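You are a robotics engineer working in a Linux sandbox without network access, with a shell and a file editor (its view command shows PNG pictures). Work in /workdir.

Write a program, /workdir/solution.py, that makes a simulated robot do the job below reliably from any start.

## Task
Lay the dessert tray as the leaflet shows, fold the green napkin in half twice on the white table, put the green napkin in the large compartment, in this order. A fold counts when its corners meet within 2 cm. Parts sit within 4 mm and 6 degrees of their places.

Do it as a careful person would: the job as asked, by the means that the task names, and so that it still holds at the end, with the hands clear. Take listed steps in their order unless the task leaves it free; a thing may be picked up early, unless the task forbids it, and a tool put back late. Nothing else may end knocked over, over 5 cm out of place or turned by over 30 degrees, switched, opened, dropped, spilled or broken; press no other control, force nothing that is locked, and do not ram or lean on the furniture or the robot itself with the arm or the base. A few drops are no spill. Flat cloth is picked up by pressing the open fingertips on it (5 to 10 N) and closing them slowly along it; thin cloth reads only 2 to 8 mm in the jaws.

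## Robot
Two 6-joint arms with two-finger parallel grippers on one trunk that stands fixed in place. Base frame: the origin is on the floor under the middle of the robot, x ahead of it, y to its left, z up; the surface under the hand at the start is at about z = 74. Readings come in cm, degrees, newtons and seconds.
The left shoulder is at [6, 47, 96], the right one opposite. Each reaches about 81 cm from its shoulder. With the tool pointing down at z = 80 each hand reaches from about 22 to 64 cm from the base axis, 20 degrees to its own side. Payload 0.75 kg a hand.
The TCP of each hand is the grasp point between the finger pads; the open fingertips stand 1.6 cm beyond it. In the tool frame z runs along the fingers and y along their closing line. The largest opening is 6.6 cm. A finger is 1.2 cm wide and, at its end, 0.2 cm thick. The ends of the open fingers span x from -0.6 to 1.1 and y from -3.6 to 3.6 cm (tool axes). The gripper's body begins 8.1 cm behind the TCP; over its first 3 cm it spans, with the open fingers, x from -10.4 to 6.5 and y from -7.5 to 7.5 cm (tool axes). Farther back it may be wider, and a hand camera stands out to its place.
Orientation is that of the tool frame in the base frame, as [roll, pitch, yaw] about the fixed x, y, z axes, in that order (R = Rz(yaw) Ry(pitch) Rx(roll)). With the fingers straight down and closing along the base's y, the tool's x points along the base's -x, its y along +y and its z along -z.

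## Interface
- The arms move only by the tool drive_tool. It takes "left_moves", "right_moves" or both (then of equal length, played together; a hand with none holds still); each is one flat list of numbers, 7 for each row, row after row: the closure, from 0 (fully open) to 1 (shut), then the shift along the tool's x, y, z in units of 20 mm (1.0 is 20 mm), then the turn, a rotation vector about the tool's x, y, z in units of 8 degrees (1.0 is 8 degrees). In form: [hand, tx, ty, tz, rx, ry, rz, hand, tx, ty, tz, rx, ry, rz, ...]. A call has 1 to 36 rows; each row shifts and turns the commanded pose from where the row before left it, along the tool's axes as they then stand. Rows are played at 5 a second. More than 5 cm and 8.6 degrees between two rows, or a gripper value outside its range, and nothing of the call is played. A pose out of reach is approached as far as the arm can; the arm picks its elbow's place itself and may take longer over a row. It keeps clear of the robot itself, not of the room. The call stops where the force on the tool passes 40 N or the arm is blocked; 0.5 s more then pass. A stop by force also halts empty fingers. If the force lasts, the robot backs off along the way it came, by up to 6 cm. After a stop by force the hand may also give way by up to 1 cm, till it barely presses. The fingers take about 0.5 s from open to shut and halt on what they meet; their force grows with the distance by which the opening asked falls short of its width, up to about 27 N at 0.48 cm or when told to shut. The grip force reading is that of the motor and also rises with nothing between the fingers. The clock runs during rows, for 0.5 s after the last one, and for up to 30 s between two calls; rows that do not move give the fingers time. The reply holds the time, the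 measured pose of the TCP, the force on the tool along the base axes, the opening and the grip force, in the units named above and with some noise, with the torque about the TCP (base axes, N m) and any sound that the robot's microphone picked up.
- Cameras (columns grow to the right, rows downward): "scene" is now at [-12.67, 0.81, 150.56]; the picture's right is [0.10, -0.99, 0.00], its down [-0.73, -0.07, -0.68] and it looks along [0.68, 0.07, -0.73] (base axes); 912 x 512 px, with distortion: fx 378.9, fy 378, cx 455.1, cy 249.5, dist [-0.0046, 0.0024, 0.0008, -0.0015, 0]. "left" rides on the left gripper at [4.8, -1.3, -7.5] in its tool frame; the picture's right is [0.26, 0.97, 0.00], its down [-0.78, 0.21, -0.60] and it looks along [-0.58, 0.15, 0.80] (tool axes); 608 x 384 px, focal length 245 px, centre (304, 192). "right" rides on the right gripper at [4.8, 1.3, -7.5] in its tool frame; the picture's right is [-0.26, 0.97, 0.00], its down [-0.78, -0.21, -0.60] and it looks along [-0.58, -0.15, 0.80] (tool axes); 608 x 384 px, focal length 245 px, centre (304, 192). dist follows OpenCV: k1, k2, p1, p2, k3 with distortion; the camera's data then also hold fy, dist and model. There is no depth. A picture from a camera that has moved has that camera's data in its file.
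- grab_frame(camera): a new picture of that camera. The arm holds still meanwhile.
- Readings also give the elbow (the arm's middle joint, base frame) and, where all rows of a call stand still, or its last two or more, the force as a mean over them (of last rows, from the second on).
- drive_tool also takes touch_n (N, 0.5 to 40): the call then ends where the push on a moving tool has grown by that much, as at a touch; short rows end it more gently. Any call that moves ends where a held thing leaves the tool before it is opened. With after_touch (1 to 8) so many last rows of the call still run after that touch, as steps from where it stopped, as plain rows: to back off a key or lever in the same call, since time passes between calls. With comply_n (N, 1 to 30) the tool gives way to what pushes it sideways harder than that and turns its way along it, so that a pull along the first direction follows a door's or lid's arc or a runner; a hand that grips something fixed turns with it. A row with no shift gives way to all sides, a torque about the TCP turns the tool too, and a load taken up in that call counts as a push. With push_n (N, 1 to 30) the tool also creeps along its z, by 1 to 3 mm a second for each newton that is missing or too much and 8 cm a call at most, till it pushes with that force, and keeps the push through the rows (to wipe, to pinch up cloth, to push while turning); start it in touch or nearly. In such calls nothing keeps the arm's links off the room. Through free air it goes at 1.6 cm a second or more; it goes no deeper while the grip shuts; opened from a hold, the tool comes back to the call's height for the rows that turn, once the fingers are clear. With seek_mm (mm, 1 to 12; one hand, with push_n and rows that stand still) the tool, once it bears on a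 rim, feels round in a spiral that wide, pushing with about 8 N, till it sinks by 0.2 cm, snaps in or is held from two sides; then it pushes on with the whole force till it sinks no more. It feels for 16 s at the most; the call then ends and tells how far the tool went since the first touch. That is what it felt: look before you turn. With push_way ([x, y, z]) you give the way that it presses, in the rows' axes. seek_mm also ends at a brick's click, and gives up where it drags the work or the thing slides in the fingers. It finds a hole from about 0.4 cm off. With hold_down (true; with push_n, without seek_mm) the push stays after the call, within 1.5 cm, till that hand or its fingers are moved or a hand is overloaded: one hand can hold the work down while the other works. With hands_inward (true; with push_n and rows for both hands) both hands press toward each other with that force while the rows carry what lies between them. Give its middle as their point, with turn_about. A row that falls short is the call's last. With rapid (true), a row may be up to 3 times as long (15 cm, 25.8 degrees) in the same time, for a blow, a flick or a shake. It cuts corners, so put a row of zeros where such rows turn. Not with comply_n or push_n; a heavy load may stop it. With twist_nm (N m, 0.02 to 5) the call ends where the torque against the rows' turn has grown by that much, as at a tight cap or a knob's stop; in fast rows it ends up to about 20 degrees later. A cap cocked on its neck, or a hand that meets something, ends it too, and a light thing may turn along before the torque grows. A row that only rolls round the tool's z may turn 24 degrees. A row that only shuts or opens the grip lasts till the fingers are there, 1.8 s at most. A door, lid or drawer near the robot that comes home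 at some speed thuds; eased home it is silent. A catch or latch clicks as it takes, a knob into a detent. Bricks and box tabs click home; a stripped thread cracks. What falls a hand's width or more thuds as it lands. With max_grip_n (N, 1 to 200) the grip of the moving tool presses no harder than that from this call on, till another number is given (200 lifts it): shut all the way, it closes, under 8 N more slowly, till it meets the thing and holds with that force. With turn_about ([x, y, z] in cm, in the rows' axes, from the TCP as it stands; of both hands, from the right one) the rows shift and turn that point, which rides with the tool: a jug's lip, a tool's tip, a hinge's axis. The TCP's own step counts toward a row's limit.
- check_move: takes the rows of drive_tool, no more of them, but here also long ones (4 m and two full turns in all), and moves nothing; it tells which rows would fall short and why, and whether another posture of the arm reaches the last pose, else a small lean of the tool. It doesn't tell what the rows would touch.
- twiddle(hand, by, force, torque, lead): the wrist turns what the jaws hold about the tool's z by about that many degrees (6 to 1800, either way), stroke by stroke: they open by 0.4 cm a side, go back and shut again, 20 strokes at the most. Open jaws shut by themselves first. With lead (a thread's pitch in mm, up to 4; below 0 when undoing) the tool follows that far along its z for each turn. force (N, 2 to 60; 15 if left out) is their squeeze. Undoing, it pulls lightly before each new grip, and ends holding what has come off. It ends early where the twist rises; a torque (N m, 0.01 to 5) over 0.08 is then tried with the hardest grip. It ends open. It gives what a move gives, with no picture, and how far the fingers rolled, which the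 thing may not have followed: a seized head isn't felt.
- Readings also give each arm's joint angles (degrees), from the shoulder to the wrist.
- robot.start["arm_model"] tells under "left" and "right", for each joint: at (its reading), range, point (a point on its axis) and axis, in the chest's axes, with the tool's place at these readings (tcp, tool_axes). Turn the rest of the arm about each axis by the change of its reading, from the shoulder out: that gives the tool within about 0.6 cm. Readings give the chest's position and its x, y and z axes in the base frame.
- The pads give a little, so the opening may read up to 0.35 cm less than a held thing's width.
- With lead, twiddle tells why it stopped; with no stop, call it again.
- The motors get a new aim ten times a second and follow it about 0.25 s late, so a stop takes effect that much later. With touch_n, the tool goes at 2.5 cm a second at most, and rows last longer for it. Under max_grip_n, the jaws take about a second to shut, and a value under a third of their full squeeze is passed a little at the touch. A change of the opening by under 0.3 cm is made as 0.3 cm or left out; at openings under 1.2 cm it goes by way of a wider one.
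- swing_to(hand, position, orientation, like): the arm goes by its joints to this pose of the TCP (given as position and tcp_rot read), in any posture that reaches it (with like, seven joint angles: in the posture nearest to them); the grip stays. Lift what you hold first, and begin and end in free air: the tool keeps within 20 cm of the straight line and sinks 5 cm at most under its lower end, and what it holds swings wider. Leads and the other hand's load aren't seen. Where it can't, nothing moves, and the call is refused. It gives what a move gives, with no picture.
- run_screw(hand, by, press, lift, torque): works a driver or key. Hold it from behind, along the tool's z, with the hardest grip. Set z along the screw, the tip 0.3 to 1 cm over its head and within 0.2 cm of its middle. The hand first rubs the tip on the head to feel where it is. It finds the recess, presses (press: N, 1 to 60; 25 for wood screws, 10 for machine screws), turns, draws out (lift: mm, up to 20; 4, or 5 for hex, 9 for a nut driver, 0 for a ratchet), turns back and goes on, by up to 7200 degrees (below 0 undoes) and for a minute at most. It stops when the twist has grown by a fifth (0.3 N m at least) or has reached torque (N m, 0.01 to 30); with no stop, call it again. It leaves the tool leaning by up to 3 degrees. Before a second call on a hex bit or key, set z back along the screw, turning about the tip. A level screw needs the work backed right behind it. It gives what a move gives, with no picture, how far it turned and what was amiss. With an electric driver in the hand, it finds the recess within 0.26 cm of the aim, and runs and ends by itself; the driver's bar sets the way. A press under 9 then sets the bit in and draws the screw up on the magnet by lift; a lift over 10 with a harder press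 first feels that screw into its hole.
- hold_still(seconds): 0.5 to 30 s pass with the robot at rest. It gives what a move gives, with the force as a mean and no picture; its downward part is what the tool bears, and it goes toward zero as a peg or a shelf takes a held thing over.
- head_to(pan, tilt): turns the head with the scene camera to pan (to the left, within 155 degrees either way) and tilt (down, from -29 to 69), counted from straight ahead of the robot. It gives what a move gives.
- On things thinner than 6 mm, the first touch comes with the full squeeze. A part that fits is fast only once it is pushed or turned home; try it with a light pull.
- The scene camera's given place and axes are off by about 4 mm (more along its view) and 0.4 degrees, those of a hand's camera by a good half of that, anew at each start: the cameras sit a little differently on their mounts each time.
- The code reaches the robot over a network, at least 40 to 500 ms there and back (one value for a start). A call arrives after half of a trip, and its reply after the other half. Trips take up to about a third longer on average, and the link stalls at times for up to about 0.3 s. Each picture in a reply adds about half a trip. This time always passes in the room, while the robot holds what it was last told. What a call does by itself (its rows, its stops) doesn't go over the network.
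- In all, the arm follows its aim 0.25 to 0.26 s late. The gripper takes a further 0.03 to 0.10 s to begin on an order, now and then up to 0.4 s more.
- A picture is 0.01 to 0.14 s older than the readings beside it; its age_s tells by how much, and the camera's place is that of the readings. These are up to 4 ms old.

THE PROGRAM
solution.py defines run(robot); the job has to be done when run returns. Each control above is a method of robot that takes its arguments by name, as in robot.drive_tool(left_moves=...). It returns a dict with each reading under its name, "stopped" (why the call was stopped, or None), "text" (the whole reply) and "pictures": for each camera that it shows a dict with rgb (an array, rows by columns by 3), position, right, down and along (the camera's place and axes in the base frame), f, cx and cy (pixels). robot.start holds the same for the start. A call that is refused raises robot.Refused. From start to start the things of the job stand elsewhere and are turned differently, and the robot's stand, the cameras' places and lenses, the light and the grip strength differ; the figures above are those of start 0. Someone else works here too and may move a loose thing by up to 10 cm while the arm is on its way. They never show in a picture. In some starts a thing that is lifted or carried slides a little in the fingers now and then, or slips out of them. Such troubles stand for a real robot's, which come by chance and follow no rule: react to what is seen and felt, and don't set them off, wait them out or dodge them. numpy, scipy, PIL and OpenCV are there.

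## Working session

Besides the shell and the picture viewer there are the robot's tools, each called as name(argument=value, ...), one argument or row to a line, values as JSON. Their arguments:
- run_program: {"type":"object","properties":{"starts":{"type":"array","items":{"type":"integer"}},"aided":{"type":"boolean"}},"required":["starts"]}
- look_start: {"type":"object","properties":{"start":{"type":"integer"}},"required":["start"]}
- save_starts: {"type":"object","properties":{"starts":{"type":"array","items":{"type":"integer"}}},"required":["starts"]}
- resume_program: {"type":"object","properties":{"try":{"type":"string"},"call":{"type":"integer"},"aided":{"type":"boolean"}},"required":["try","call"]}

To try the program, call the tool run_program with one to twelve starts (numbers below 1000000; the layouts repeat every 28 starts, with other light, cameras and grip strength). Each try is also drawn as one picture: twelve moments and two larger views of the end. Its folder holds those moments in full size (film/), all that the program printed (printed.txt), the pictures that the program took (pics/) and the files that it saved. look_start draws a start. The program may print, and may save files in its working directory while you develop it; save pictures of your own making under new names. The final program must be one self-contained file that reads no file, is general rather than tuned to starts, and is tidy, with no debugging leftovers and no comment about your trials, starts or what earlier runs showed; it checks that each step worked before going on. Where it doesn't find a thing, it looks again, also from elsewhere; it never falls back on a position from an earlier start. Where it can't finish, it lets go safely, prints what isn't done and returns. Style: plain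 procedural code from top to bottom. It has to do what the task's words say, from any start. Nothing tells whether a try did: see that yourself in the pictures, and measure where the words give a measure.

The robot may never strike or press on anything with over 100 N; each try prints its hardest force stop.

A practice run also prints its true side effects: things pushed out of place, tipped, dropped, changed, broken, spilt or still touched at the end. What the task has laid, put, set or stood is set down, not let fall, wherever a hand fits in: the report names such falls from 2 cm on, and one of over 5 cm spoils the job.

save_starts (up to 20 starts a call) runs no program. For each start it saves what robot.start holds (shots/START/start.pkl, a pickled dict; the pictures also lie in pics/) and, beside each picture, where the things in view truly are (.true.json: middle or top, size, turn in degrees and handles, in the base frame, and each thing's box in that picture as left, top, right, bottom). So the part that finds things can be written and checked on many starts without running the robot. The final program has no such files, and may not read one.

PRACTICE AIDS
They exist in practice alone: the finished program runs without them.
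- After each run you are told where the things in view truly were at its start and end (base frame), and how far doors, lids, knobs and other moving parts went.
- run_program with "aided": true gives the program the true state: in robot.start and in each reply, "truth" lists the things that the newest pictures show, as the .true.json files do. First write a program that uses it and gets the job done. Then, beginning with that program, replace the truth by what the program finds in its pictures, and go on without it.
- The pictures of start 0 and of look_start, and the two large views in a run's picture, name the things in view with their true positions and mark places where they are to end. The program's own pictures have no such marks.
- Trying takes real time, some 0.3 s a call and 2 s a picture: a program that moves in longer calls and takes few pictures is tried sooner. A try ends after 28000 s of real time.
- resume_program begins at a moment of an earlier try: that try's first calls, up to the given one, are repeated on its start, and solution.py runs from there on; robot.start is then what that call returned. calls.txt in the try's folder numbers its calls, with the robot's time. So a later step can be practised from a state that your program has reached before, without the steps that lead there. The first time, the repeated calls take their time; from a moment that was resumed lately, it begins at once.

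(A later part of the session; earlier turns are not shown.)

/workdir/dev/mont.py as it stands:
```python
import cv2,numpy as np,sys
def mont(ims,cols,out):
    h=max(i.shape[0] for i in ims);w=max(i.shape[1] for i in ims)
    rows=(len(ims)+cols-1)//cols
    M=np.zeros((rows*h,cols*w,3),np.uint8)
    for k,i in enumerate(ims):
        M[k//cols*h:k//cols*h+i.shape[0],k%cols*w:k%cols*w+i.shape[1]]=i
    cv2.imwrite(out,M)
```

run_program(
  starts=[0],
  aided=true,
)

```text
start 0: the program ran to its end; ended at 70 s after 46 calls; force stops 0; side effects: none; picture: runs/003_start0/film.png
truly, at the start (base frame, cm): dessert tray middle [49.9, -26.4, 75.0], turned -95.0 degrees; mousse glass middle [43.3, 8.3, 77.2], turned 62.0 degrees; cherry middle [34.7, 3.6, 75.0], turned -52.0 degrees; cream jug middle [46.9, -6.0, 76.5], turned -125.0 degrees; jug lid middle [55.7, -5.9, 75.3], turned -72.0 degrees; macaron middle [55.5, 1.4, 75.0], turned -144.0 degrees; small spoon middle [28.4, 12.0, 74.5], turned 133.0 degrees; green napkin middle [46.1, 29.7, 76.3], its own corners [[51.5, 28.7, 74.1], [48.9, 20.3, 74.1], [41.5, 24.0, 74.1], [47.7, 41.0, 74.1]], 21% lying open; white table top [52.5, 10.0, 74.0], turned -90.0 degrees; large compartment top [57.1, -27.1, 74.5], turned -95.0 degrees; dessert tray leaflet middle [71.9, 15.4, 87.3], turned -86.0 degrees
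truly, at the end (base frame, cm): dessert tray middle [49.9, -26.4, 75.0], turned -95.0 degrees; mousse glass middle [43.3, 8.3, 77.2], turned 62.0 degrees; cherry middle [34.7, 3.6, 75.0], turned -52.0 degrees; cream jug middle [46.8, -5.9, 76.5], turned -126.0 degrees; jug lid middle [55.7, -5.9, 75.3], turned -72.0 degrees; macaron middle [55.5, 1.4, 75.0], turned -144.0 degrees; small spoon middle [28.4, 12.0, 74.5], turned 133.0 degrees; green napkin middle [46.1, 29.7, 76.3], its own corners [[51.5, 28.7, 74.1], [48.9, 20.3, 74.1], [41.5, 24.0, 74.1], [47.7, 41.0, 74.1]], 21% lying open; white table top [52.5, 10.0, 74.0], turned -90.0 degrees; large compartment top [57.1, -27.1, 74.5], turned -95.0 degrees
t: 8.8
left_position: [34.89, 49.96, 99.83]
left_tcp_rot: [-179.1, -0.2, -179.9]
left_force: [0.3, -0.8, -0.1]
left_torque: [0.07, 0.17, 0.02]
left_gripper_width: 6.6
left_grip_force: 0.1
left_joint angles: [-6.5, -11.4, 0.0, 114.4, 0.9, 77.3, -6.6]
left_elbow: [5.9, 46.99, 126.61]
right_position: [34.78, -54.93, 99.59]
right_tcp_rot: [179.0, -0.4, -179.9]
right_force: [-4.3, 1.5, -6.2]
right_torque: [-0.13, -0.28, -0.02]
right_gripper_width: 6.6
right_grip_force: 0.1
right_joint angles: [-16.0, -9.5, 0.0, 113.0, 0.9, 77.2, -16.3]
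right_elbow: [6.9, -47.31, 126.59]
chest position: [0.0, -0.01, 95.99]
chest axes: [[1.0, 0.0, 0.0], [0.0, 1.0, 0.0], [0.0, 0.0, 1.0]]
head pan, tilt: [5.0, 48.0] []
taken ['stopped', 'text', 'taken', 'truth', 'pictures'] 1.7229108810424805
[34.89, 49.96, 99.83] [-179.1, -0.2, -179.9] [0.2, -0.9, 0.8]
[34.89, 49.96, 99.83] [-179.1, -0.2, -179.9] [0.3, -0.3, 1.1]
[34.89, 49.97, 99.83] [-179.0, -0.2, -179.9] [0.1, -0.9, 0.5]
left [52, 27, 95] err [-0.27  0.32 -0.21] [0.6 0.5 0.1] None 15.7 [] 1.58
left [52, 14, 95] err [ 0.19 -0.04  0.1 ] [-0.2 -0.3 -0.1] None 18.4 [] 1.1
left [52, 2, 95] err [ 0.17  0.95 -0.36] [ 0.5 -0.1  0. ] None 20.9 [] 1.18
left [64, 1, 93] err [-11.76   1.88   1.94] [ 0.1 -0.4  0. ] None 22.7 [] 0.68
left [64, 14, 93] err [-3.55 -3.07  0.39] [ 0.3  0.3 -0.2] None 25.3 [] 1.11
left [64, 27, 93] err [-0.03 -0.05 -2.16] [0.6 1.8 0. ] None 28.1 [] 1.32
left [61, 1, 86] err [ 1.3  10.29  4.05] [-0.4 -1.1  0.2] None 31.1 [] 1.26
left [61, 14, 86] err [-0.41 -0.03 -2.31] [ 0.9  1.6 -0.2] None 33.3 [] 1.12
left [61, 27, 86] err [ 0.2  -0.18  0.25] [-0.2  0.1  0.2] None 35.9 [] 1.31
left [58, 1, 79] err [0.69 4.21 3.44] [-1.1 -2.  -0.2] None 39.7 [] 2.23
left [58, 14, 79] err [-0.63  0.1  -2.36] [1.3 1.5 0.1] None 42.1 [] 1.07
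left [58, 27, 79] err [ 0.1  -0.18  0.23] [-0.4  0.4 -0.2] None 44.7 [] 1.44
left [35, 50, 100] err [-0.22  0.19 -0.25] [-1.4 -1.2  0.2] None 48.9 [] 2.28
right [36, -26, 90] err [-0.16 -0.54  0.09] [-0.8 -0.1 -0.1] None 52.1 [] 1.87
right [34, -26, 82] err [0.71 0.38 0.37] [ 0.6 -0.7 -0.4] None 54.3 [] 1.06
right [44, -6, 84] err [-0.44 -0.3  -0.81] [-0.6  0.3  0.5] None 57.5 [] 1.6
right [52, -5, 82] err [-3.   -0.09  0.39] [-0.2 -0.   0.1] None 59.8 [] 1.03
right [40, 8, 86] err [  8.59 -12.34  -2.89] [ 0.2 -0.4  0.3] None 61.6 [] 0.89
right [28, 10, 82] err [ 2.93 -2.27 -0.27] [-0.1 -0.1 -0. ] None 65.0 [] 1.75
right [35, -20, 100] err [ 0.14  0.33 -1.  ] [-0.5  0.8 -0.1] None 69.0 [] 2.31
```

```bash
cd /workdir; ls runs runs/003_start0 runs/003_start0/*/ | head -120; head -c 3500 runs/003_start0/printed.txt; head -20 runs/003_start0/calls.txt | cut -c1-300
```

```text
runs:
003_start0

runs/003_start0:
calls.txt
film
film.png
pics
printed.txt
solution.py

runs/003_start0/film/:
00_0s.png
01_7s.png
02_9s.png
03_16s.png
04_21s.png
05_28s.png
06_40s.png
07_45s.png
08_52s.png
09_58s.png
10_65s.png
11_70s.png

runs/003_start0/pics/:
000_left.json
000_left.png
000_right.json
000_right.png
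000_scene.json
000_scene.png
005_scene.json
005_scene.png
011_left.json
011_left.png
013_left.json
013_left.png
016_left.json
016_left.png
018_left.json
018_left.png
020_left.json
020_left.png
023_left.json
023_left.png
025_left.json
025_left.png
028_left.json
028_left.png
030_left.json
030_left.png
033_left.json
033_left.png
035_left.json
035_left.png
038_left.json
038_left.png
042_right.json
042_right.png
044_right.json
044_right.png
047_right.json
047_right.png
049_right.json
049_right.png
051_right.json
051_right.png
054_right.json
054_right.png
056_right.json
056_right.png
/workdir/runs/003_start0 True ['Refused', 'start']
[{'name': 'dessert tray', 'centre': [49.9, -26.4, 75.0], 'size': [22.6, 37.0, 2.0], 'yaw': -95.0, 'tilt': 0, 'foot_top_z': [74.0, 76.0]}, {'name': 'mousse glass', 'centre': [43.3, 8.3, 77.2], 'size': [5.6, 5.6, 6.4], 'yaw': 62.0, 'tilt': 0, 'foot_top_z': [74.0, 80.4]}, {'name': 'cherry', 'centre': [34.7, 3.6, 75.0], 'size': [2.3, 2.3, 2.0], 'yaw': -52.0, 'tilt': 0, 'foot_top_z': [74.0, 76.0]}, {'name': 'cream jug', 'centre': [46.9, -6.0, 76.5], 'size': [4.2, 4.2, 5.0], 'yaw': -125.0, 'tilt': 0, 'foot_top_z': [74.0, 79.0]}, {'name': 'jug lid', 'centre': [55.7, -5.9, 75.3], 'size': [3.8, 3.8, 2.7], 'yaw': -72.0, 'tilt': 0, 'foot_top_z': [74.0, 76.7]}, {'name': 'macaron', 'centre': [55.5, 1.4, 75.0], 'size': [3.4, 3.4, 2.0], 'yaw': -144.0, 'tilt': 0, 'foot_top_z': [74.0, 75.9]}, {'name': 'small spoon', 'centre': [28.4, 12.0, 74.5], 'size': [12.1, 2.4, 1.1], 'yaw': 133.0, 'tilt': 0, 'foot_top_z': [74.0, 75.1]}, {'name': 'green napkin', 'centre': [46.1, 29.7, 76.3], 'corners': [[37.6, 36.0, 74.1], [46.9, 21.0, 74.1], [52.0, 20.3, 77.1], [45.2, 42.9, 74.5]], 'top_z': 80.8, 'own_corners': [[51.5, 28.7, 74.1], [48.9, 20.3, 74.1], [41.5, 24.0, 74.1], [47.7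, 41.0, 74.1]], 'lies_open': 0.21}, {'name': 'white table', 'top': [52.5, 10.0, 74.0], 'size': [122.0, 62.6], 'yaw': -90.0}, {'name': 'large compartment', 'top': [57.1, -27.1, 74.5], 'size': [21.2, 21.0], 'yaw': -95.0}, {'name': 'dessert tray leaflet', 'centre': [71.9, 15.4, 87.3], 'size': [42.0, 19.3, 26.5], 'yaw': -86.0, 'tilt': 0, 'foot_top_z': [74.0, 100.5]}]
left [35, 50, 100] err [-0.12 -0.11 -0.18] [-0.7  0.3 -0.1] None 3.4 [] 1.99
t: 3.4
left_position: [34.88, 49.89, 99.82]
left_tcp_rot: [-179.3, -0.3, 179.9]
left_force: [0.7, -0.5, 2.2]
left_torque: [0.04, 0.32, 0.01]
left_gripper_width: 6.6
left_grip_force: 0.1
left_joint angles: [-6.2, -11.4, 0.0, 114.4, 0.7, 77.4, -6.5]
left_elbow: [5.9, 46.99, 126.61]
right_position: [38.71, -15.7, 97.92]
right_tcp_rot: [-179.6, -0.5, -179.9]
right_force: [2.2, 2.0, 1.1]
right_torque: [-0.23, 0.14, -0.05]
right_gripper_width: 6.6
right_grip_force: 0.0
right_joint angles: [43.7, 19.9, 0.0, 78.3, 0.0, 82.5, 43.6]
right_elbow: [17.39, -36.08, 122.2]
left joints allow a turn about the tool's z of: [160.0, -180.0]
chest position: [0.0, -0.01, 95.99]
chest axes: [[1.0, 0.0, 0.0], [0.0, 1.0, 0.0], [0.0, 0.0, 1.0]]
head pan, tilt: [5.8, 46.8]
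right [35, -55, 100] err [-0.24  0.16 -0.45] [1.  0.5 0.1] None 7.2 [] 1.91
t: 8.8
left_position: [34.89, 49.96, 99.83]
left_tcp_rot: [-179.1, -0.2, -179.9]
left_force: [0.3, -0.8, -0.1]
left_torque: [0.07, 0.17, 0.02]
left_gripper_width: 6.6
left_grip_force: 0.1
left_joint angles: [-6.5, -11.4, 0.0, 114.4, 0.9, 77.3, -6.6]
left_elbow: [5.9, 46.99, 126.61]
right_position: [34.78, -54.93, 99.59]
right_tcp_rot: [179.0, -0.4, -179.9]
right_force: [-4.3, 1.5, -6.2]
right_torque: [-0.13, -0.28, -0.02]
right_gripper_width: 6.6
right_grip_force: 0.1
right_joint angles: [-16.0, -9.5, 0.0, 113.0, 0.9, 77.2, -16.3]
right_elbow: [6.9, -47.31, 126.59]
chest position: [0.0, -0.01, 95.99]
chest axes: [[1.0, 0.0, 0.0], [0.0, 1.0, 0.0], [0.0, 0.0, 1.0]]
head pan, tilt: [5.0, 48.0] []
taken ['stopped', 'text', 'taken', 'truth', 'pictures'] 1.7229108810424805
[34.89, 49.96, 99.83] [-179.1, -0.2, -179.9] [0.2, -0.9, 0.8]
[34.89, 49.96, 99.83] [-179.1, -0.2, -179.9] [0.3, -0.3, 1.1]
[34.89, 49.97, 99.83] [-179.0, -0.2, -179.9] [0.1, -0.9, 0.5]
left [52, 27, 95] err [-0.27  0.32 -0.21] [01 3.4 s drive_tool
2 7.2 s drive_tool
3 8.8 s head_to
4 9.2 s grab_frame
5 10.5 s drive_tool
6 11.6 s drive_tool
7 12.8 s drive_tool
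8 15.7 s drive_tool
9 16.1 s grab_frame
10 18.4 s drive_tool
11 18.8 s grab_frame
12 20.9 s drive_tool
13 21.4 s grab_frame
14 22.7 s drive_tool
15 23.1 s grab_frame
16 25.3 s drive_tool
17 25.7 s grab_frame
18 28.1 s drive_tool
19 28.6 s grab_frame
20 31.1 s drive_tool
```

View /workdir/runs/003_start0/film.png

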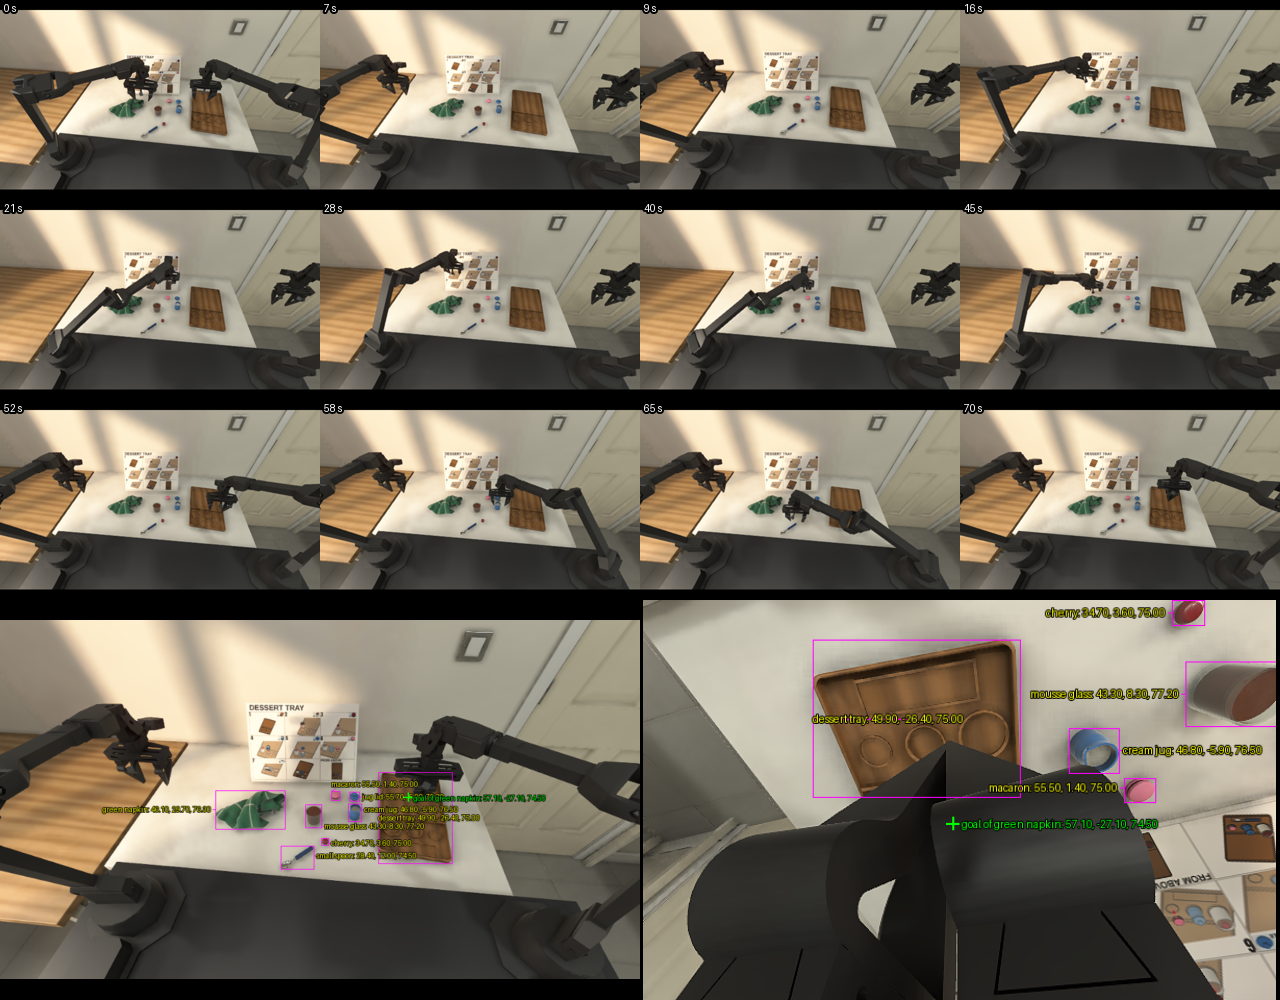

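```bash
cd /workdir/dev; python3 -c "
from mont import *
import glob
fs=sorted(glob.glob('../runs/003_start0/pics/0*_left.png'))[1:]
mont([cv2.imread(f)[::-1,::-1] for f in fs],3,'a.png')
fs=sorted(glob.glob('../runs/003_start0/pics/0*_right.png'))[1:]
mont([cv2.imread(f)[::-1,::-1] for f in fs[:6]],3,'b.png')
i=cv2.imread('../runs/003_start0/pics/005_scene.png')[110:240,345:520]
cv2.imwrite('c.png',cv2.resize(i,None,fx=6,fy=6,interpolation=cv2.INTER_CUBIC))
"
```

```text
(no output)
```

View /workdir/dev/a.png

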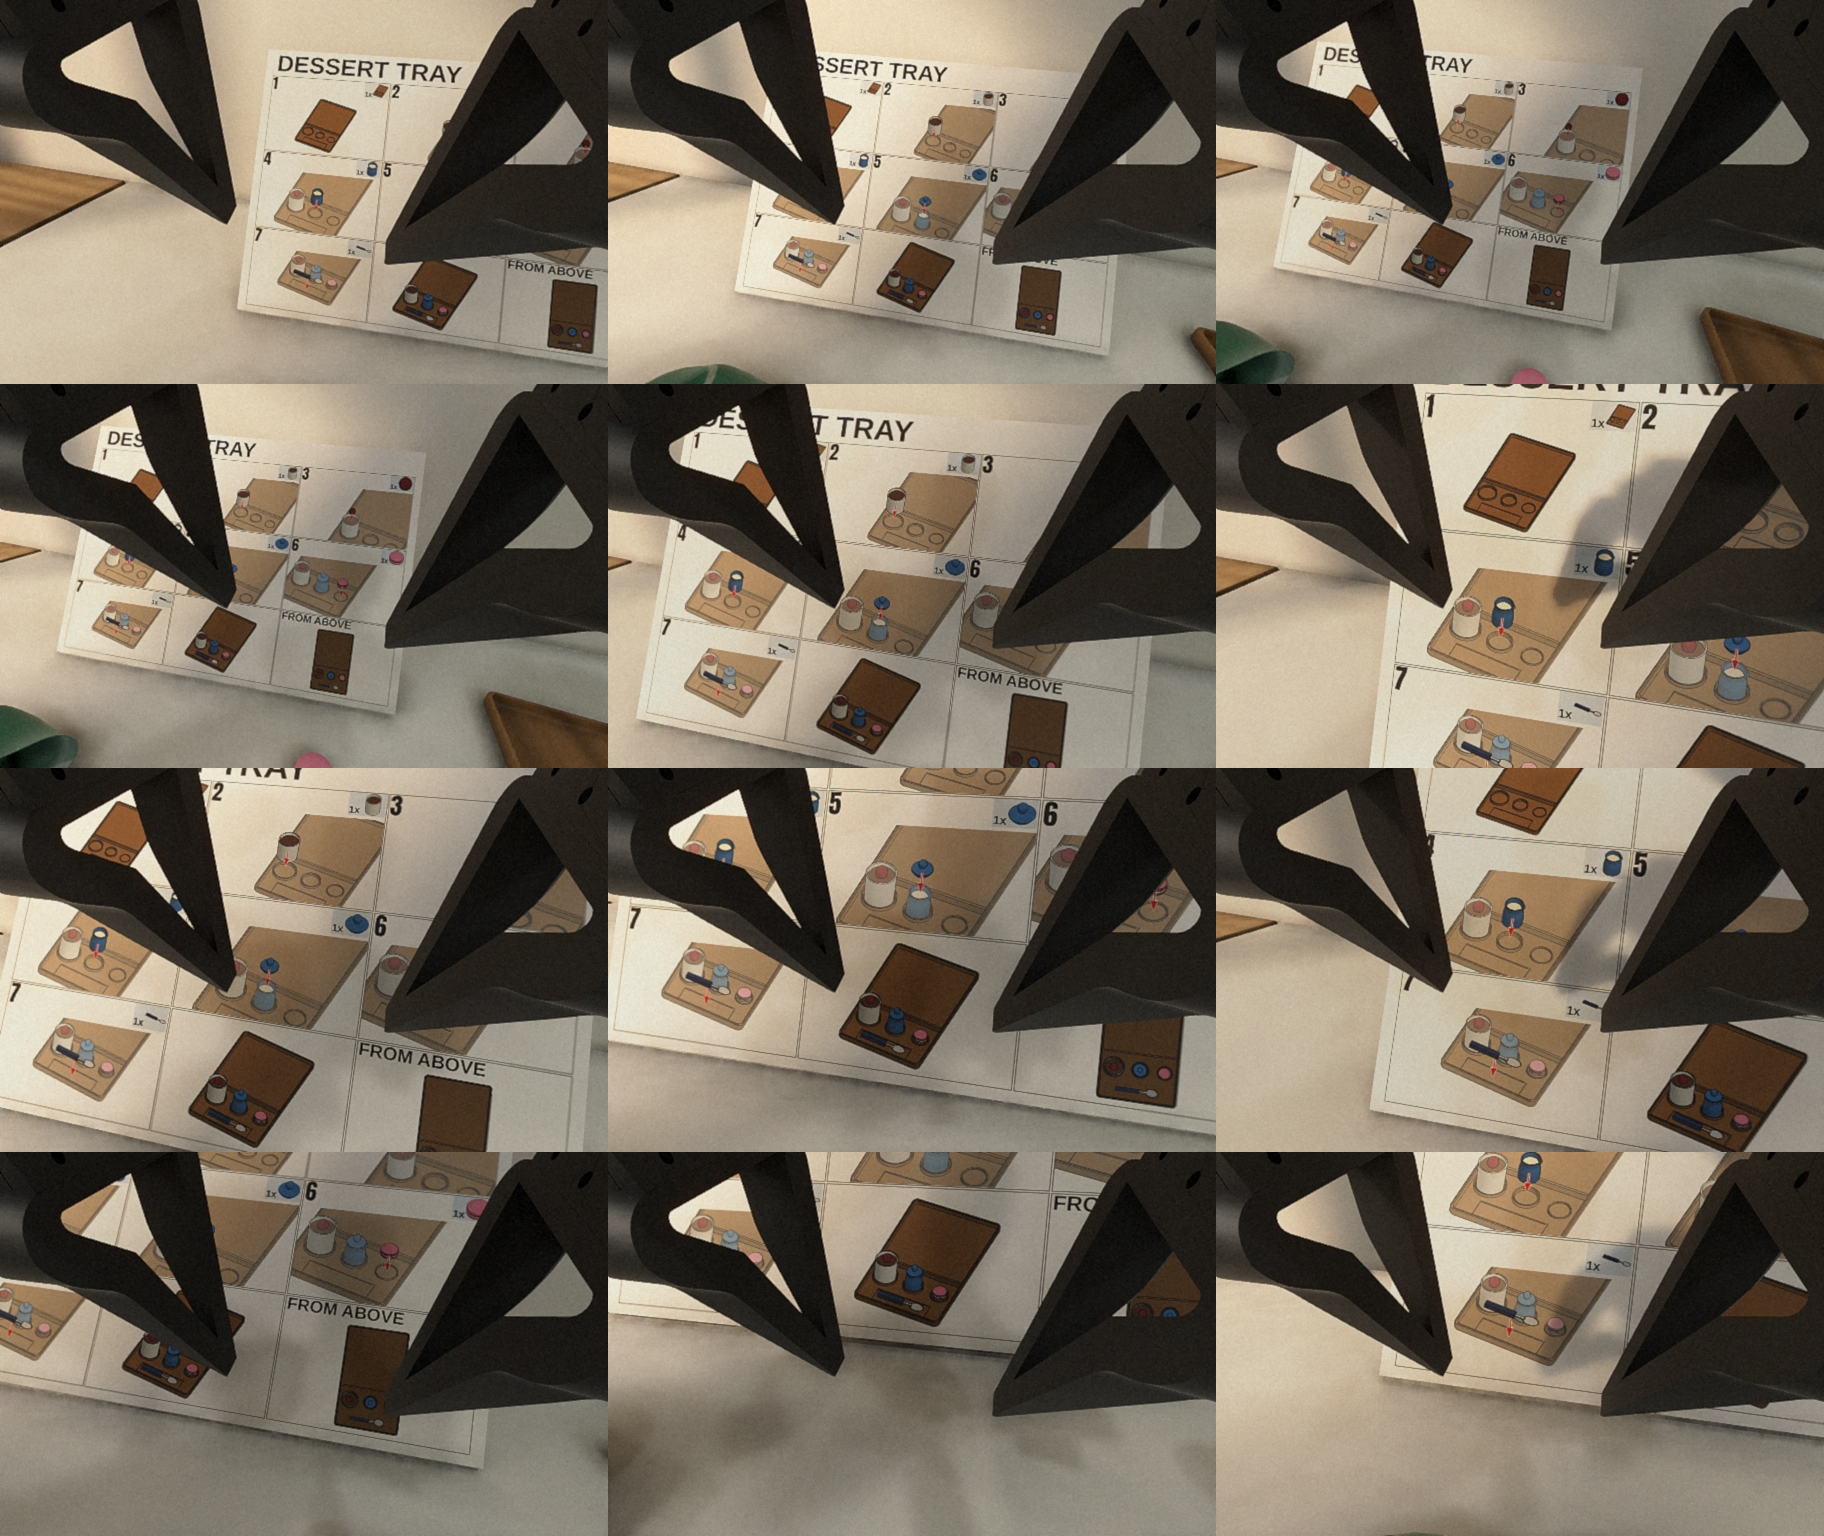

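View /workdir/dev/b.png

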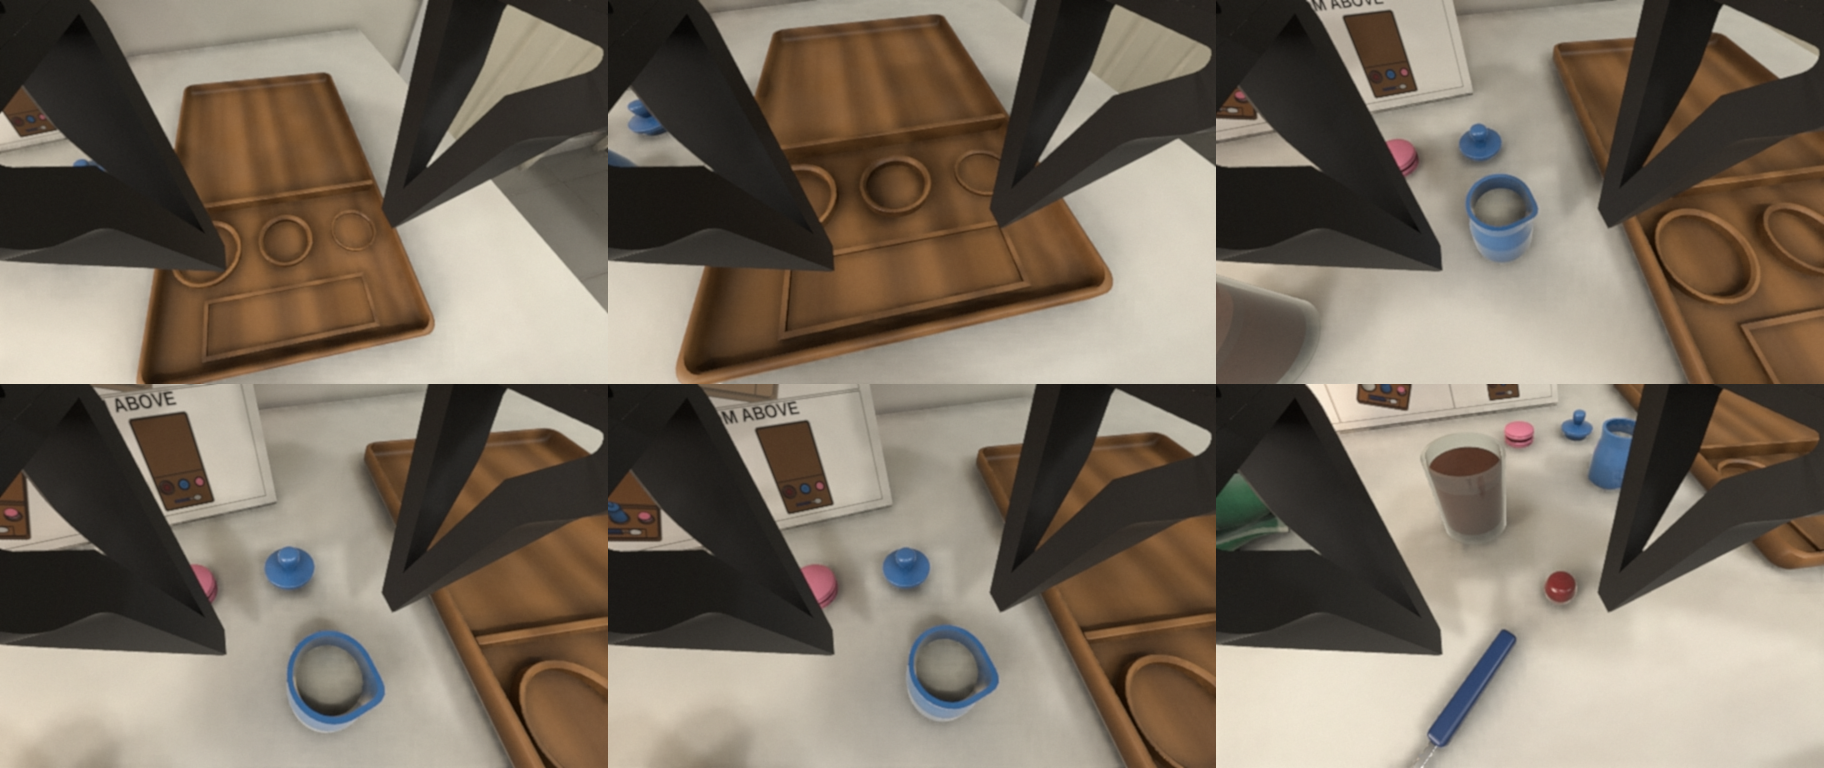

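```bash
cd /workdir/dev; cat > truth.py <<'E'
import json,pickle,numpy as np
def truth(s):
    T={}
    for c in ['left','right','scene']:
        for t in json.load(open(f'/workdir/shots/{s%28}/pics/000_{c}.true.json'))['things']: T[t['name']]=t
    return T
if __name__=='__main__':
  for s in range(28):
    T=truth(s);o=[]
    for n in ['mousse glass','cherry','cream jug','jug lid','macaron','small spoon']:
        if n not in T: o.append('--');continue
        c=np.array(T[n]['centre'][:2]);o.append(f"{n.split()[-1][:3]} {np.linalg.norm(c-[6,47]):.0f}/{np.linalg.norm(c-[6,-47]):.0f}")
    t=T['dessert tray'];a=np.radians(t['yaw']);v=np.array([-np.sin(a),np.cos(a)]);c=np.array(t['centre'][:2])
    print(s,' '.join(o),'| tray',c,t['yaw'],'spoonplace %.0f comp %.0f'%(np.linalg.norm(c-14*v-[6,-47]),np.linalg.norm(c+7.2*v-[6,-47])),T.get('white table',{}).get('top'),T.get('dessert tray leaflet',{}).get('centre'))
E
python3 truth.py
cat > lib0.py <<'E'
import numpy as np, time, pickle, cv2
from scipy.spatial.transform import Rotation as Rot
S={}
SIDE={'left':1,'right':-1}
DOWN=np.diag([-1.,1,-1])
def rotv(v): return Rot.from_rotvec(v).as_matrix()
def Rz(a): return rotv([0,0,np.radians(a)])
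def Ry(a): return rotv([0,np.radians(a),0])
def Rx(a): return rotv([np.radians(a),0,0])
def shoulder(h): return np.array([6.,47*SIDE[h],96.])
def tool(yaw,lean=0): return Rz(yaw)@Ry(-lean)@DOWN
def azim(h,p):
    d=np.array(p)[:2]-shoulder(h)[:2];return np.degrees(np.arctan2(d[1],d[0]))
def ik(h,p,R):
    w=np.array(p)-20*R[:,2]-shoulder(h);d=np.linalg.norm(w)
    if d>60.4 or d<12: return None
    az=np.degrees(np.arctan2(w[1],w[0]));el=np.degrees(np.arcsin(w[2]/d))
    a=np.degrees(np.arccos((30.59**2+d*d-900)/(2*30.59*d)));b=np.degrees(np.arccos((900+d*d-30.59**2)/(60*d)))
    F=Rz(az)@Ry(b-el)
    M=F.T@R@np.array([[0,0,-1],[0,1,0],[1,0,0.]])
    e=Rot.from_matrix(M).as_euler('XYX',degrees=True)
    return np.array([az,90-el-a-11.31,a+b+11.31,e[0],e[1],e[2]])
def pose(h,r=None):
    r=r or S['r']
    return np.array(r[h+'_position']), Rot.from_euler('xyz',r[h+'_tcp_rot'],degrees=True).as_matrix()
def init(robot):
    S.update(robot=robot,r=robot.start,log=[],g={'left':0,'right':0},t0=time.time())
    if 'left_position' not in robot.start: S['r']=robot.hold_still(seconds=0.5)
    for h in SIDE: S['g'][h]=0 if S['r'][h+'_gripper_width']>6.2 else 1
def count(p0,R0,p1,R1,step,turn=8):
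    rv=Rot.from_matrix(R0.T@R1).as_rotvec()
    return int(max(1,np.ceil(np.linalg.norm(p1-p0)/step),np.ceil(np.degrees(np.linalg.norm(rv))/turn)))
def rows(p0,R0,p1,R1,g,n):
    rv=Rot.from_matrix(R0.T@R1).as_rotvec()
    out=[];R=R0
    for i in range(n):
        out+=[g,*(R.T@(p1-p0)/n/2),*(np.degrees(rv)/n/8)]
        R=R@rotv(rv/n)
    return [float(x) for x in out]
def drive(m,**k):
    n=len(next(iter(m.values())))
    for i in range(0,n,252):
        S['r']=S['robot'].drive_tool(**{h+'_moves':v[i:i+252] for h,v in m.items()},**k)
        S['log'].append(('drive',{h:v[i:i+252] for h,v in m.items()},k,{a:b for a,b in S['r'].items() if a!='pictures'}))
        if S['r']['stopped']: print('STOP',S['r']['stopped']);break
    return S['r']
def go2(T,step=3,rest=0,**k):
    T={h:(np.array(p,float),R) for h,(p,R) in T.items()}
    n=max(count(*pose(h),*T[h],step) for h in T)
    return drive({h:rows(*pose(h),*T[h],S['g'][h],n)+[S['g'][h],0,0,0,0,0,0]*rest for h in T},**k)
def go(h,p,R,step=3,**k): return go2({h:(p,R)},step,**k)
def grip(h,g,n=1,**k):
    gs=np.linspace(S['g'][h],g,n+1)[1:];S['g'][h]=g
    return drive({h:sum([[float(x),0,0,0,0,0,0] for x in gs],[])},**k)
def look(c,tag=''):
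    g=S['robot'].grab_frame(camera=c);p=g['pictures'][c]
    q=dict(p);q['rgb']=cv2.imencode('.png',p['rgb'])[1]
    S['log'].append(('pic',c,tag,q,{a:b for a,b in S['r'].items() if a not in('pictures',)},g.get('truth')))
    S['truth']={t['name']:t for t in g.get('truth') or []}
    return p
def save():
    pickle.dump(S['log'],open('log.pkl','wb'));print('real',round(time.time()-S['t0']),time.strftime('%X'))
E
python3 -c "
from lib0 import *
d=pickle.load(open('../shots/0/start.pkl','rb'))
for h in SIDE: print(ik(h,*pose(h,d)).round(1),d[h+'_joint angles'])
"
cat > ../solution.py <<'E'
import sys; sys.path.insert(0,'/workdir/dev')
from lib0 import *
def run(robot):
    init(robot)
    T={t['name']:t for t in robot.start['truth']}
    go2({'left':([35,50,100],DOWN),'right':([35,-55,100],DOWN)})
    S['r']=robot.head_to(pan=0,tilt=50)
    look('scene')
    t=T['dessert tray'];c=np.array(t['centre'])+Rz(t['yaw'])@[0,-8,0]
    rng=np.random.default_rng(1)
    h='right';az=azim(h,c)
    for dy in [0,0,0,0,0,0,0,30,60,90,120,150,150,100,50,0,0,-30,-60,-90,-120,-150,-150,-100,-50,0,0,0]:
        for k in range(1000):
            R=Rz(az)@Ry(-rng.choice([0,0,15,30]))@Rz(dy+rng.uniform(-15,15))@DOWN
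            d=rng.uniform(16,36)
            p=c+[*rng.uniform(-3,3,2),0]-R@(np.array([4.8,1.3,-7.5])+d*np.array([-.40,-.11,.91]))
            q=ik(h,p,R)
            if q is not None and q[1]<62 and q[2]>35 and p[2]>83 and p[0]>28 and p[1]<-8 and (p[2]>87 or p[1]<-20) and abs(q[5])<168: break
        else: continue
        go(h,p,R,rest=2);look(h,'tray')
    save()
E
```

```text
0 gla 54/67 che 52/58 jug 67/58 lid 73/64 mac 67/69 spo 42/63 | tray [ 49.9 -26.4] -95.0 spoonplace 37 comp 55 [52.5, 10.0, 74.0] [71.9, 15.4, 87.3]
1 gla 69/62 che 80/66 jug 75/35 lid 62/65 mac 78/57 spo 57/54 | tray [ 54.5 -40.3] 4.0 spoonplace 50 comp 50 [62.5, 0.0, 74.0] None
2 gla 65/52 che 75/49 jug 59/46 lid 74/59 mac 69/61 spo 70/41 | tray [ 37.9 -40.8] 178.0 spoonplace 38 comp 32 [52.5, 0.0, 74.0] [74.2, 2.2, 87.3]
3 gla 68/46 che 69/70 jug 78/56 lid 68/55 mac 72/64 spo 58/54 | tray [ 44.5 -46.2] -172.0 spoonplace 39 comp 40 [57.5, -5.0, 74.0] None
4 gla 60/65 che 64/75 jug 77/73 lid 70/83 mac 49/65 spo 59/56 | tray [ 52.4 -30.1] 178.0 spoonplace 56 comp 47 [62.5, 10.0, 74.0] None
5 gla 57/57 che 72/61 jug 60/67 lid 51/68 mac 63/50 spo 50/52 | tray [ 57.8 -28.3] 75.0 spoonplace 67 comp 49 [52.5, 10.0, 74.0] None
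6 gla 65/77 che 68/70 jug 55/53 lid 70/58 mac 64/64 spo 69/48 | tray [ 50.7 -35.6] -100.0 spoonplace 34 comp 53 [57.5, 5.0, 74.0] [75.3, 13.2, 87.3]
7 gla 60/70 che 57/77 jug 68/78 lid 80/70 mac 70/73 spo 47/66 | tray [ 51.2 -25.5] -88.0 spoonplace 38 comp 57 [62.5, 10.0, 74.0] None
8 gla 60/69 che 70/69 jug 63/43 lid 67/56 mac 72/62 spo 52/56 | tray [ 54. -35.] -80.0 spoonplace 36 comp 57 [57.5, 5.0, 74.0] None
9 gla 75/71 che 74/59 jug 55/69 lid 53/52 mac 68/62 spo 55/57 | tray [ 51.4 -35.3] -18.0 spoonplace 41 comp 51 [57.5, 5.0, 74.0] [77.6, 15.2, 87.3]
10 gla 66/72 che 77/54 jug 70/57 lid 60/62 mac 79/70 spo 50/64 | tray [ 57.2 -34.3] -89.0 spoonplace 39 comp 60 [57.5, 10.0, 74.0] None
11 gla 63/60 che 52/71 jug 60/46 lid 61/73 mac 47/68 spo 40/63 | tray [ 48.8 -26.7] -87.0 spoonplace 35 comp 54 [52.5, 10.0, 74.0] [71.2, 11.6, 87.3]
12 gla 87/56 che 75/45 jug 70/54 lid 76/60 mac 60/61 spo 54/52 | tray [ 48.6 -44.9] 87.0 spoonplace 57 comp 35 [52.5, 0.0, 74.0] [75.0, 1.5, 87.3]
13 gla 56/62 che 63/58 jug 69/62 lid 63/66 mac 73/70 spo 66/45 | tray [ 61.4 -30.6] -91.0 spoonplace 45 comp 65 [57.5, 5.0, 74.0] None
14 gla 54/53 che 81/61 jug 70/38 lid 79/55 mac 78/46 spo 69/52 | tray [ 51.4 -42.1] -86.0 spoonplace 32 comp 53 [57.5, -5.0, 74.0] None
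15 gla 56/76 che 69/77 jug 45/74 lid 75/68 mac 55/65 spo 53/55 | tray [ 39.2 -25.6] -177.0 spoonplace 48 comp 36 None None
16 gla 73/59 che 61/56 jug 62/65 lid 78/54 mac 52/55 spo 74/43 | tray [ 45.5 -36.1] -91.0 spoonplace 28 comp 48 [52.5, 0.0, 74.0] [72.3, -0.5, 87.3]
17 gla 74/69 che 67/80 jug 64/64 lid 56/81 mac 47/71 spo 54/56 | tray [ 55.3 -23.9] -102.0 spoonplace 44 comp 60 [57.5, 15.0, 74.0] [76.0, 17.2, 87.3]
18 gla 56/61 che 55/77 jug 62/53 lid 71/65 mac 48/67 spo 49/56 | tray [ 48.3 -28.4] -180.0 spoonplace 53 comp 44 [52.5, 10.0, 74.0] [72.1, 20.6, 87.3]
19 gla 64/70 che 88/70 jug 70/59 lid 56/59 mac 58/64 spo 62/47 | tray [ 41.5 -35.6] -178.0 spoonplace 43 comp 36 None None
20 gla 48/64 che 72/55 jug 42/72 lid 69/65 mac 58/49 spo 58/68 | tray [ 49.3 -33.7] -91.0 spoonplace 32 comp 52 [52.5, 10.0, 74.0] [73.6, 15.6, 87.3]
21 gla 76/45 che 76/54 jug 82/50 lid 56/47 mac 89/63 spo 52/57 | tray [ 48.5 -42.2] -101.0 spoonplace 30 comp 50 [57.5, -5.0, 74.0] [68.1, 6.3, 87.3]
22 gla 66/54 che 69/66 jug 85/62 lid 76/68 mac 74/43 spo 77/52 | tray [ 52.1 -37.4] -98.0 spoonplace 34 comp 54 [62.5, 0.0, 74.0] None
23 gla 70/44 che 68/53 jug 82/57 lid 79/65 mac 72/67 spo 69/33 | tray [ 58.2 -38.3] 80.0 spoonplace 66 comp 46 [52.5, 0.0, 74.0] [74.3, 7.5, 87.3]
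24 gla 65/69 che 54/53 jug 58/56 lid 70/62 mac 74/67 spo 43/59 | tray [ 54.7 -26.5] -94.0 spoonplace 41 comp 59 [52.5, 10.0, 74.0] [74.1, 10.0, 87.3]
25 gla 72/59 che 81/67 jug 51/70 lid 67/77 mac 75/39 spo 63/65 | tray [ 53.8 -35. ] 175.0 spoonplace 55 comp 47 [62.5, 5.0, 74.0] None
26 gla 74/64 che 84/65 jug 79/45 lid 81/55 mac 63/56 spo 71/40 | tray [ 48.6 -42.6] -80.0 spoonplace 29 comp 50 [57.5, -5.0, 74.0] None
27 gla 63/45 che 68/66 jug 77/48 lid 82/65 mac 71/72 spo 52/62 | tray [ 48.1 -41.1] -94.0 spoonplace 29 comp 50 [57.5, 5.0, 74.0] None
[-50.8  11.2  83.8   0.   85.7 -50.8] [50.8, 11.3, 0.0, 83.7, 0.1, 85.6, 50.8]
[43.7 19.8 78.4 -0.1 82.5 43.7] [43.7, 19.9, 0.0, 78.3, 0.0, 82.5, 43.6]
```

run_program(
  starts=[0,2,8,12],
  aided=true,
)

```text
start 0: the program ran to its end; ended at 90 s after 59 calls; force stops 0; side effects: none; picture: runs/004_start0/film.png
truly, at the start (base frame, cm): dessert tray middle [49.9, -26.4, 75.0], turned -95.0 degrees; mousse glass middle [43.3, 8.3, 77.2], turned 62.0 degrees; cherry middle [34.7, 3.6, 75.0], turned -52.0 degrees; cream jug middle [46.9, -6.0, 76.5], turned -125.0 degrees; jug lid middle [55.7, -5.9, 75.3], turned -72.0 degrees; macaron middle [55.5, 1.4, 75.0], turned -144.0 degrees; small spoon middle [28.4, 12.0, 74.5], turned 133.0 degrees; green napkin middle [46.1, 29.7, 76.3], its own corners [[51.5, 28.7, 74.1], [48.9, 20.3, 74.1], [41.5, 24.0, 74.1], [47.7, 41.0, 74.1]], 21% lying open; white table top [52.5, 10.0, 74.0], turned -90.0 degrees; large compartment top [57.1, -27.1, 74.5], turned -95.0 degrees; dessert tray leaflet middle [71.9, 15.4, 87.3], turned -86.0 degrees
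truly, at the end (base frame, cm): dessert tray middle [49.9, -26.4, 75.0], turned -95.0 degrees; mousse glass middle [43.3, 8.3, 77.2], turned 62.0 degrees; cherry middle [34.7, 3.6, 75.0], turned -52.0 degrees; cream jug middle [46.9, -6.0, 76.5], turned -125.0 degrees; jug lid middle [55.7, -5.9, 75.3], turned -72.0 degrees; macaron middle [55.5, 1.4, 75.0], turned -144.0 degrees; small spoon middle [28.4, 12.0, 74.5], turned 133.0 degrees; green napkin middle [46.1, 29.7, 76.3], its own corners [[51.5, 28.7, 74.1], [48.9, 20.3, 74.1], [41.5, 24.0, 74.1], [47.7, 41.0, 74.1]], 21% lying open; white table top [52.5, 10.0, 74.0], turned -90.0 degrees; large compartment top [57.1, -27.1, 74.5], turned -95.0 degrees
truly, parts that move: light switch rocker turns from -7 (shut) to 7 (open) degrees: 7 at the start, 7 to 7 on the way, 7 at the end
real 79 01:29:48

start 2: the program ran to its end; ended at 63 s after 59 calls; force stops 0; side effects: none; picture: runs/004_start2/film.png
truly, at the start (base frame, cm): dessert tray middle [37.9, -40.8, 75.0], turned 178.0 degrees; mousse glass middle [41.1, -8.3, 77.2], turned -163.0 degrees; cherry middle [44.8, -17.5, 75.0], turned 114.0 degrees; cream jug middle [29.1, -7.7, 76.5], turned 22.0 degrees; jug lid middle [52.5, -11.1, 75.3], turned 150.0 degrees; macaron middle [50.7, -5.0, 75.0], turned -176.0 degrees; small spoon middle [33.5, -17.0, 74.5], turned 0.0 degrees; green napkin middle [50.8, 21.2, 76.4], its own corners [[54.9, 17.9, 74.1], [48.7, 10.7, 74.3], [46.3, 18.0, 78.9], [59.0, 32.8, 74.1]], 22% lying open; white table top [52.5, 0.0, 74.0], turned -90.0 degrees; large compartment top [37.7, -48.0, 74.5], turned 178.0 degrees; dessert tray leaflet middle [74.2, 2.2, 87.3], turned -87.0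 degrees
truly, at the end (base frame, cm): dessert tray middle [37.9, -40.8, 75.0], turned 178.0 degrees; mousse glass middle [41.1, -8.3, 77.2], turned -163.0 degrees; cherry middle [44.8, -17.5, 75.0], turned 114.0 degrees; cream jug middle [29.1, -7.7, 76.5], turned 22.0 degrees; jug lid middle [52.5, -11.1, 75.3], turned 150.0 degrees; macaron middle [50.7, -5.0, 75.0], turned -176.0 degrees; small spoon middle [33.5, -17.0, 74.5], turned 0.0 degrees; green napkin middle [50.8, 21.2, 76.4], its own corners [[54.9, 17.9, 74.1], [48.7, 10.7, 74.3], [46.3, 18.0, 78.9], [59.0, 32.8, 74.1]], 22% lying open; white table top [52.5, 0.0, 74.0], turned -90.0 degrees; large compartment top [37.7, -48.0, 74.5], turned 178.0 degrees
real 66 01:29:37

start 8: the program ran to its end; ended at 68 s after 59 calls; force stops 0; side effects: none; picture: runs/004_start8/film.png
truly, at the start (base frame, cm): dessert tray middle [54.0, -35.0, 75.0], turned -80.0 degrees; mousse glass middle [49.8, 5.7, 77.2], turned 108.0 degrees; cherry middle [57.3, -0.3, 75.0], turned -28.0 degrees; cream jug middle [30.3, -11.6, 76.5], turned -153.0 degrees; jug lid middle [45.6, -7.4, 75.3], turned 36.0 degrees; macaron middle [53.6, -7.3, 75.0], turned -10.0 degrees; small spoon middle [32.6, 2.1, 74.5], turned 67.0 degrees; green napkin middle [53.2, 22.6, 76.3], its own corners [[57.7, 21.4, 74.0], [53.4, 13.6, 74.1], [46.7, 21.0, 74.1], [54.0, 35.7, 74.1]], 19% lying open; white table top [57.5, 5.0, 74.0], turned -90.0 degrees; large compartment top [61.1, -33.7, 74.5], turned -80.0 degrees
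truly, at the end (base frame, cm): dessert tray middle [54.0, -35.0, 75.0], turned -80.0 degrees; mousse glass middle [49.8, 5.7, 77.2], turned 108.0 degrees; cherry middle [57.3, -0.3, 75.0], turned -28.0 degrees; cream jug middle [30.3, -11.6, 76.5], turned -153.0 degrees; jug lid middle [45.6, -7.4, 75.3], turned 36.0 degrees; macaron middle [53.6, -7.3, 75.0], turned -10.0 degrees; small spoon middle [32.6, 2.1, 74.5], turned 67.0 degrees; green napkin middle [53.2, 22.6, 76.3], its own corners [[57.7, 21.4, 74.0], [53.4, 13.6, 74.1], [46.7, 21.0, 74.1], [54.0, 35.7, 74.1]], 19% lying open; white table top [57.5, 5.0, 74.0], turned -90.0 degrees; large compartment top [61.1, -33.7, 74.5], turned -80.0 degrees
truly, parts that move: light switch rocker turns from -7 (shut) to 7 (open) degrees: 7 at the start, 7 to 7 on the way, 7 at the end
real 66 01:29:35

start 12: the program ran to its end; ended at 71 s after 59 calls; force stops 0; side effects: none; picture: runs/004_start12/film.png
truly, at the start (base frame, cm): dessert tray middle [48.6, -44.9, 75.0], turned 87.0 degrees; mousse glass middle [56.5, -23.8, 77.2], turned 156.0 degrees; cherry middle [41.3, -18.8, 75.0], turned 5.0 degrees; cream jug middle [45.4, -10.5, 76.5], turned -75.0 degrees; jug lid middle [54.6, -11.4, 75.3], turned 97.0 degrees; macaron middle [44.6, 0.7, 75.0], turned 97.0 degrees; small spoon middle [30.1, -0.8, 74.5], turned 48.0 degrees; green napkin middle [47.4, 19.9, 76.3], its own corners [[51.2, 16.8, 74.1], [44.4, 11.3, 74.3], [41.4, 16.1, 74.1], [56.3, 30.2, 74.1]], 22% lying open; white table top [52.5, 0.0, 74.0], turned -90.0 degrees; large compartment top [41.4, -44.5, 74.5], turned 87.0 degrees; dessert tray leaflet middle [75.0, 1.5, 87.3], turned -90.0 degrees
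truly, at the end (base frame, cm): dessert tray middle [48.6, -44.9, 75.0], turned 87.0 degrees; mousse glass middle [56.5, -23.8, 77.2], turned 156.0 degrees; cherry middle [41.3, -18.8, 75.0], turned 5.0 degrees; cream jug middle [45.4, -10.5, 76.5], turned -75.0 degrees; jug lid middle [54.6, -11.4, 75.3], turned 97.0 degrees; macaron middle [44.6, 0.7, 75.0], turned 97.0 degrees; small spoon middle [30.1, -0.8, 74.5], turned 48.0 degrees; green napkin middle [47.4, 19.9, 76.3], its own corners [[51.2, 16.8, 74.1], [44.4, 11.3, 74.3], [41.4, 16.1, 74.1], [56.3, 30.2, 74.1]], 22% lying open; white table top [52.5, 0.0, 74.0], turned -90.0 degrees; large compartment top [41.4, -44.5, 74.5], turned 87.0 degrees; light switch rocker middle [83.4, -50.0, 119.3], turned to 7.0 degrees (shut -7.0, open 7.0)
truly, parts that move: light switch rocker turns from -7 (shut) to 7 (open) degrees: 7 at the start, 7 to 7 on the way, 7 at the end
real 73 01:29:42
```

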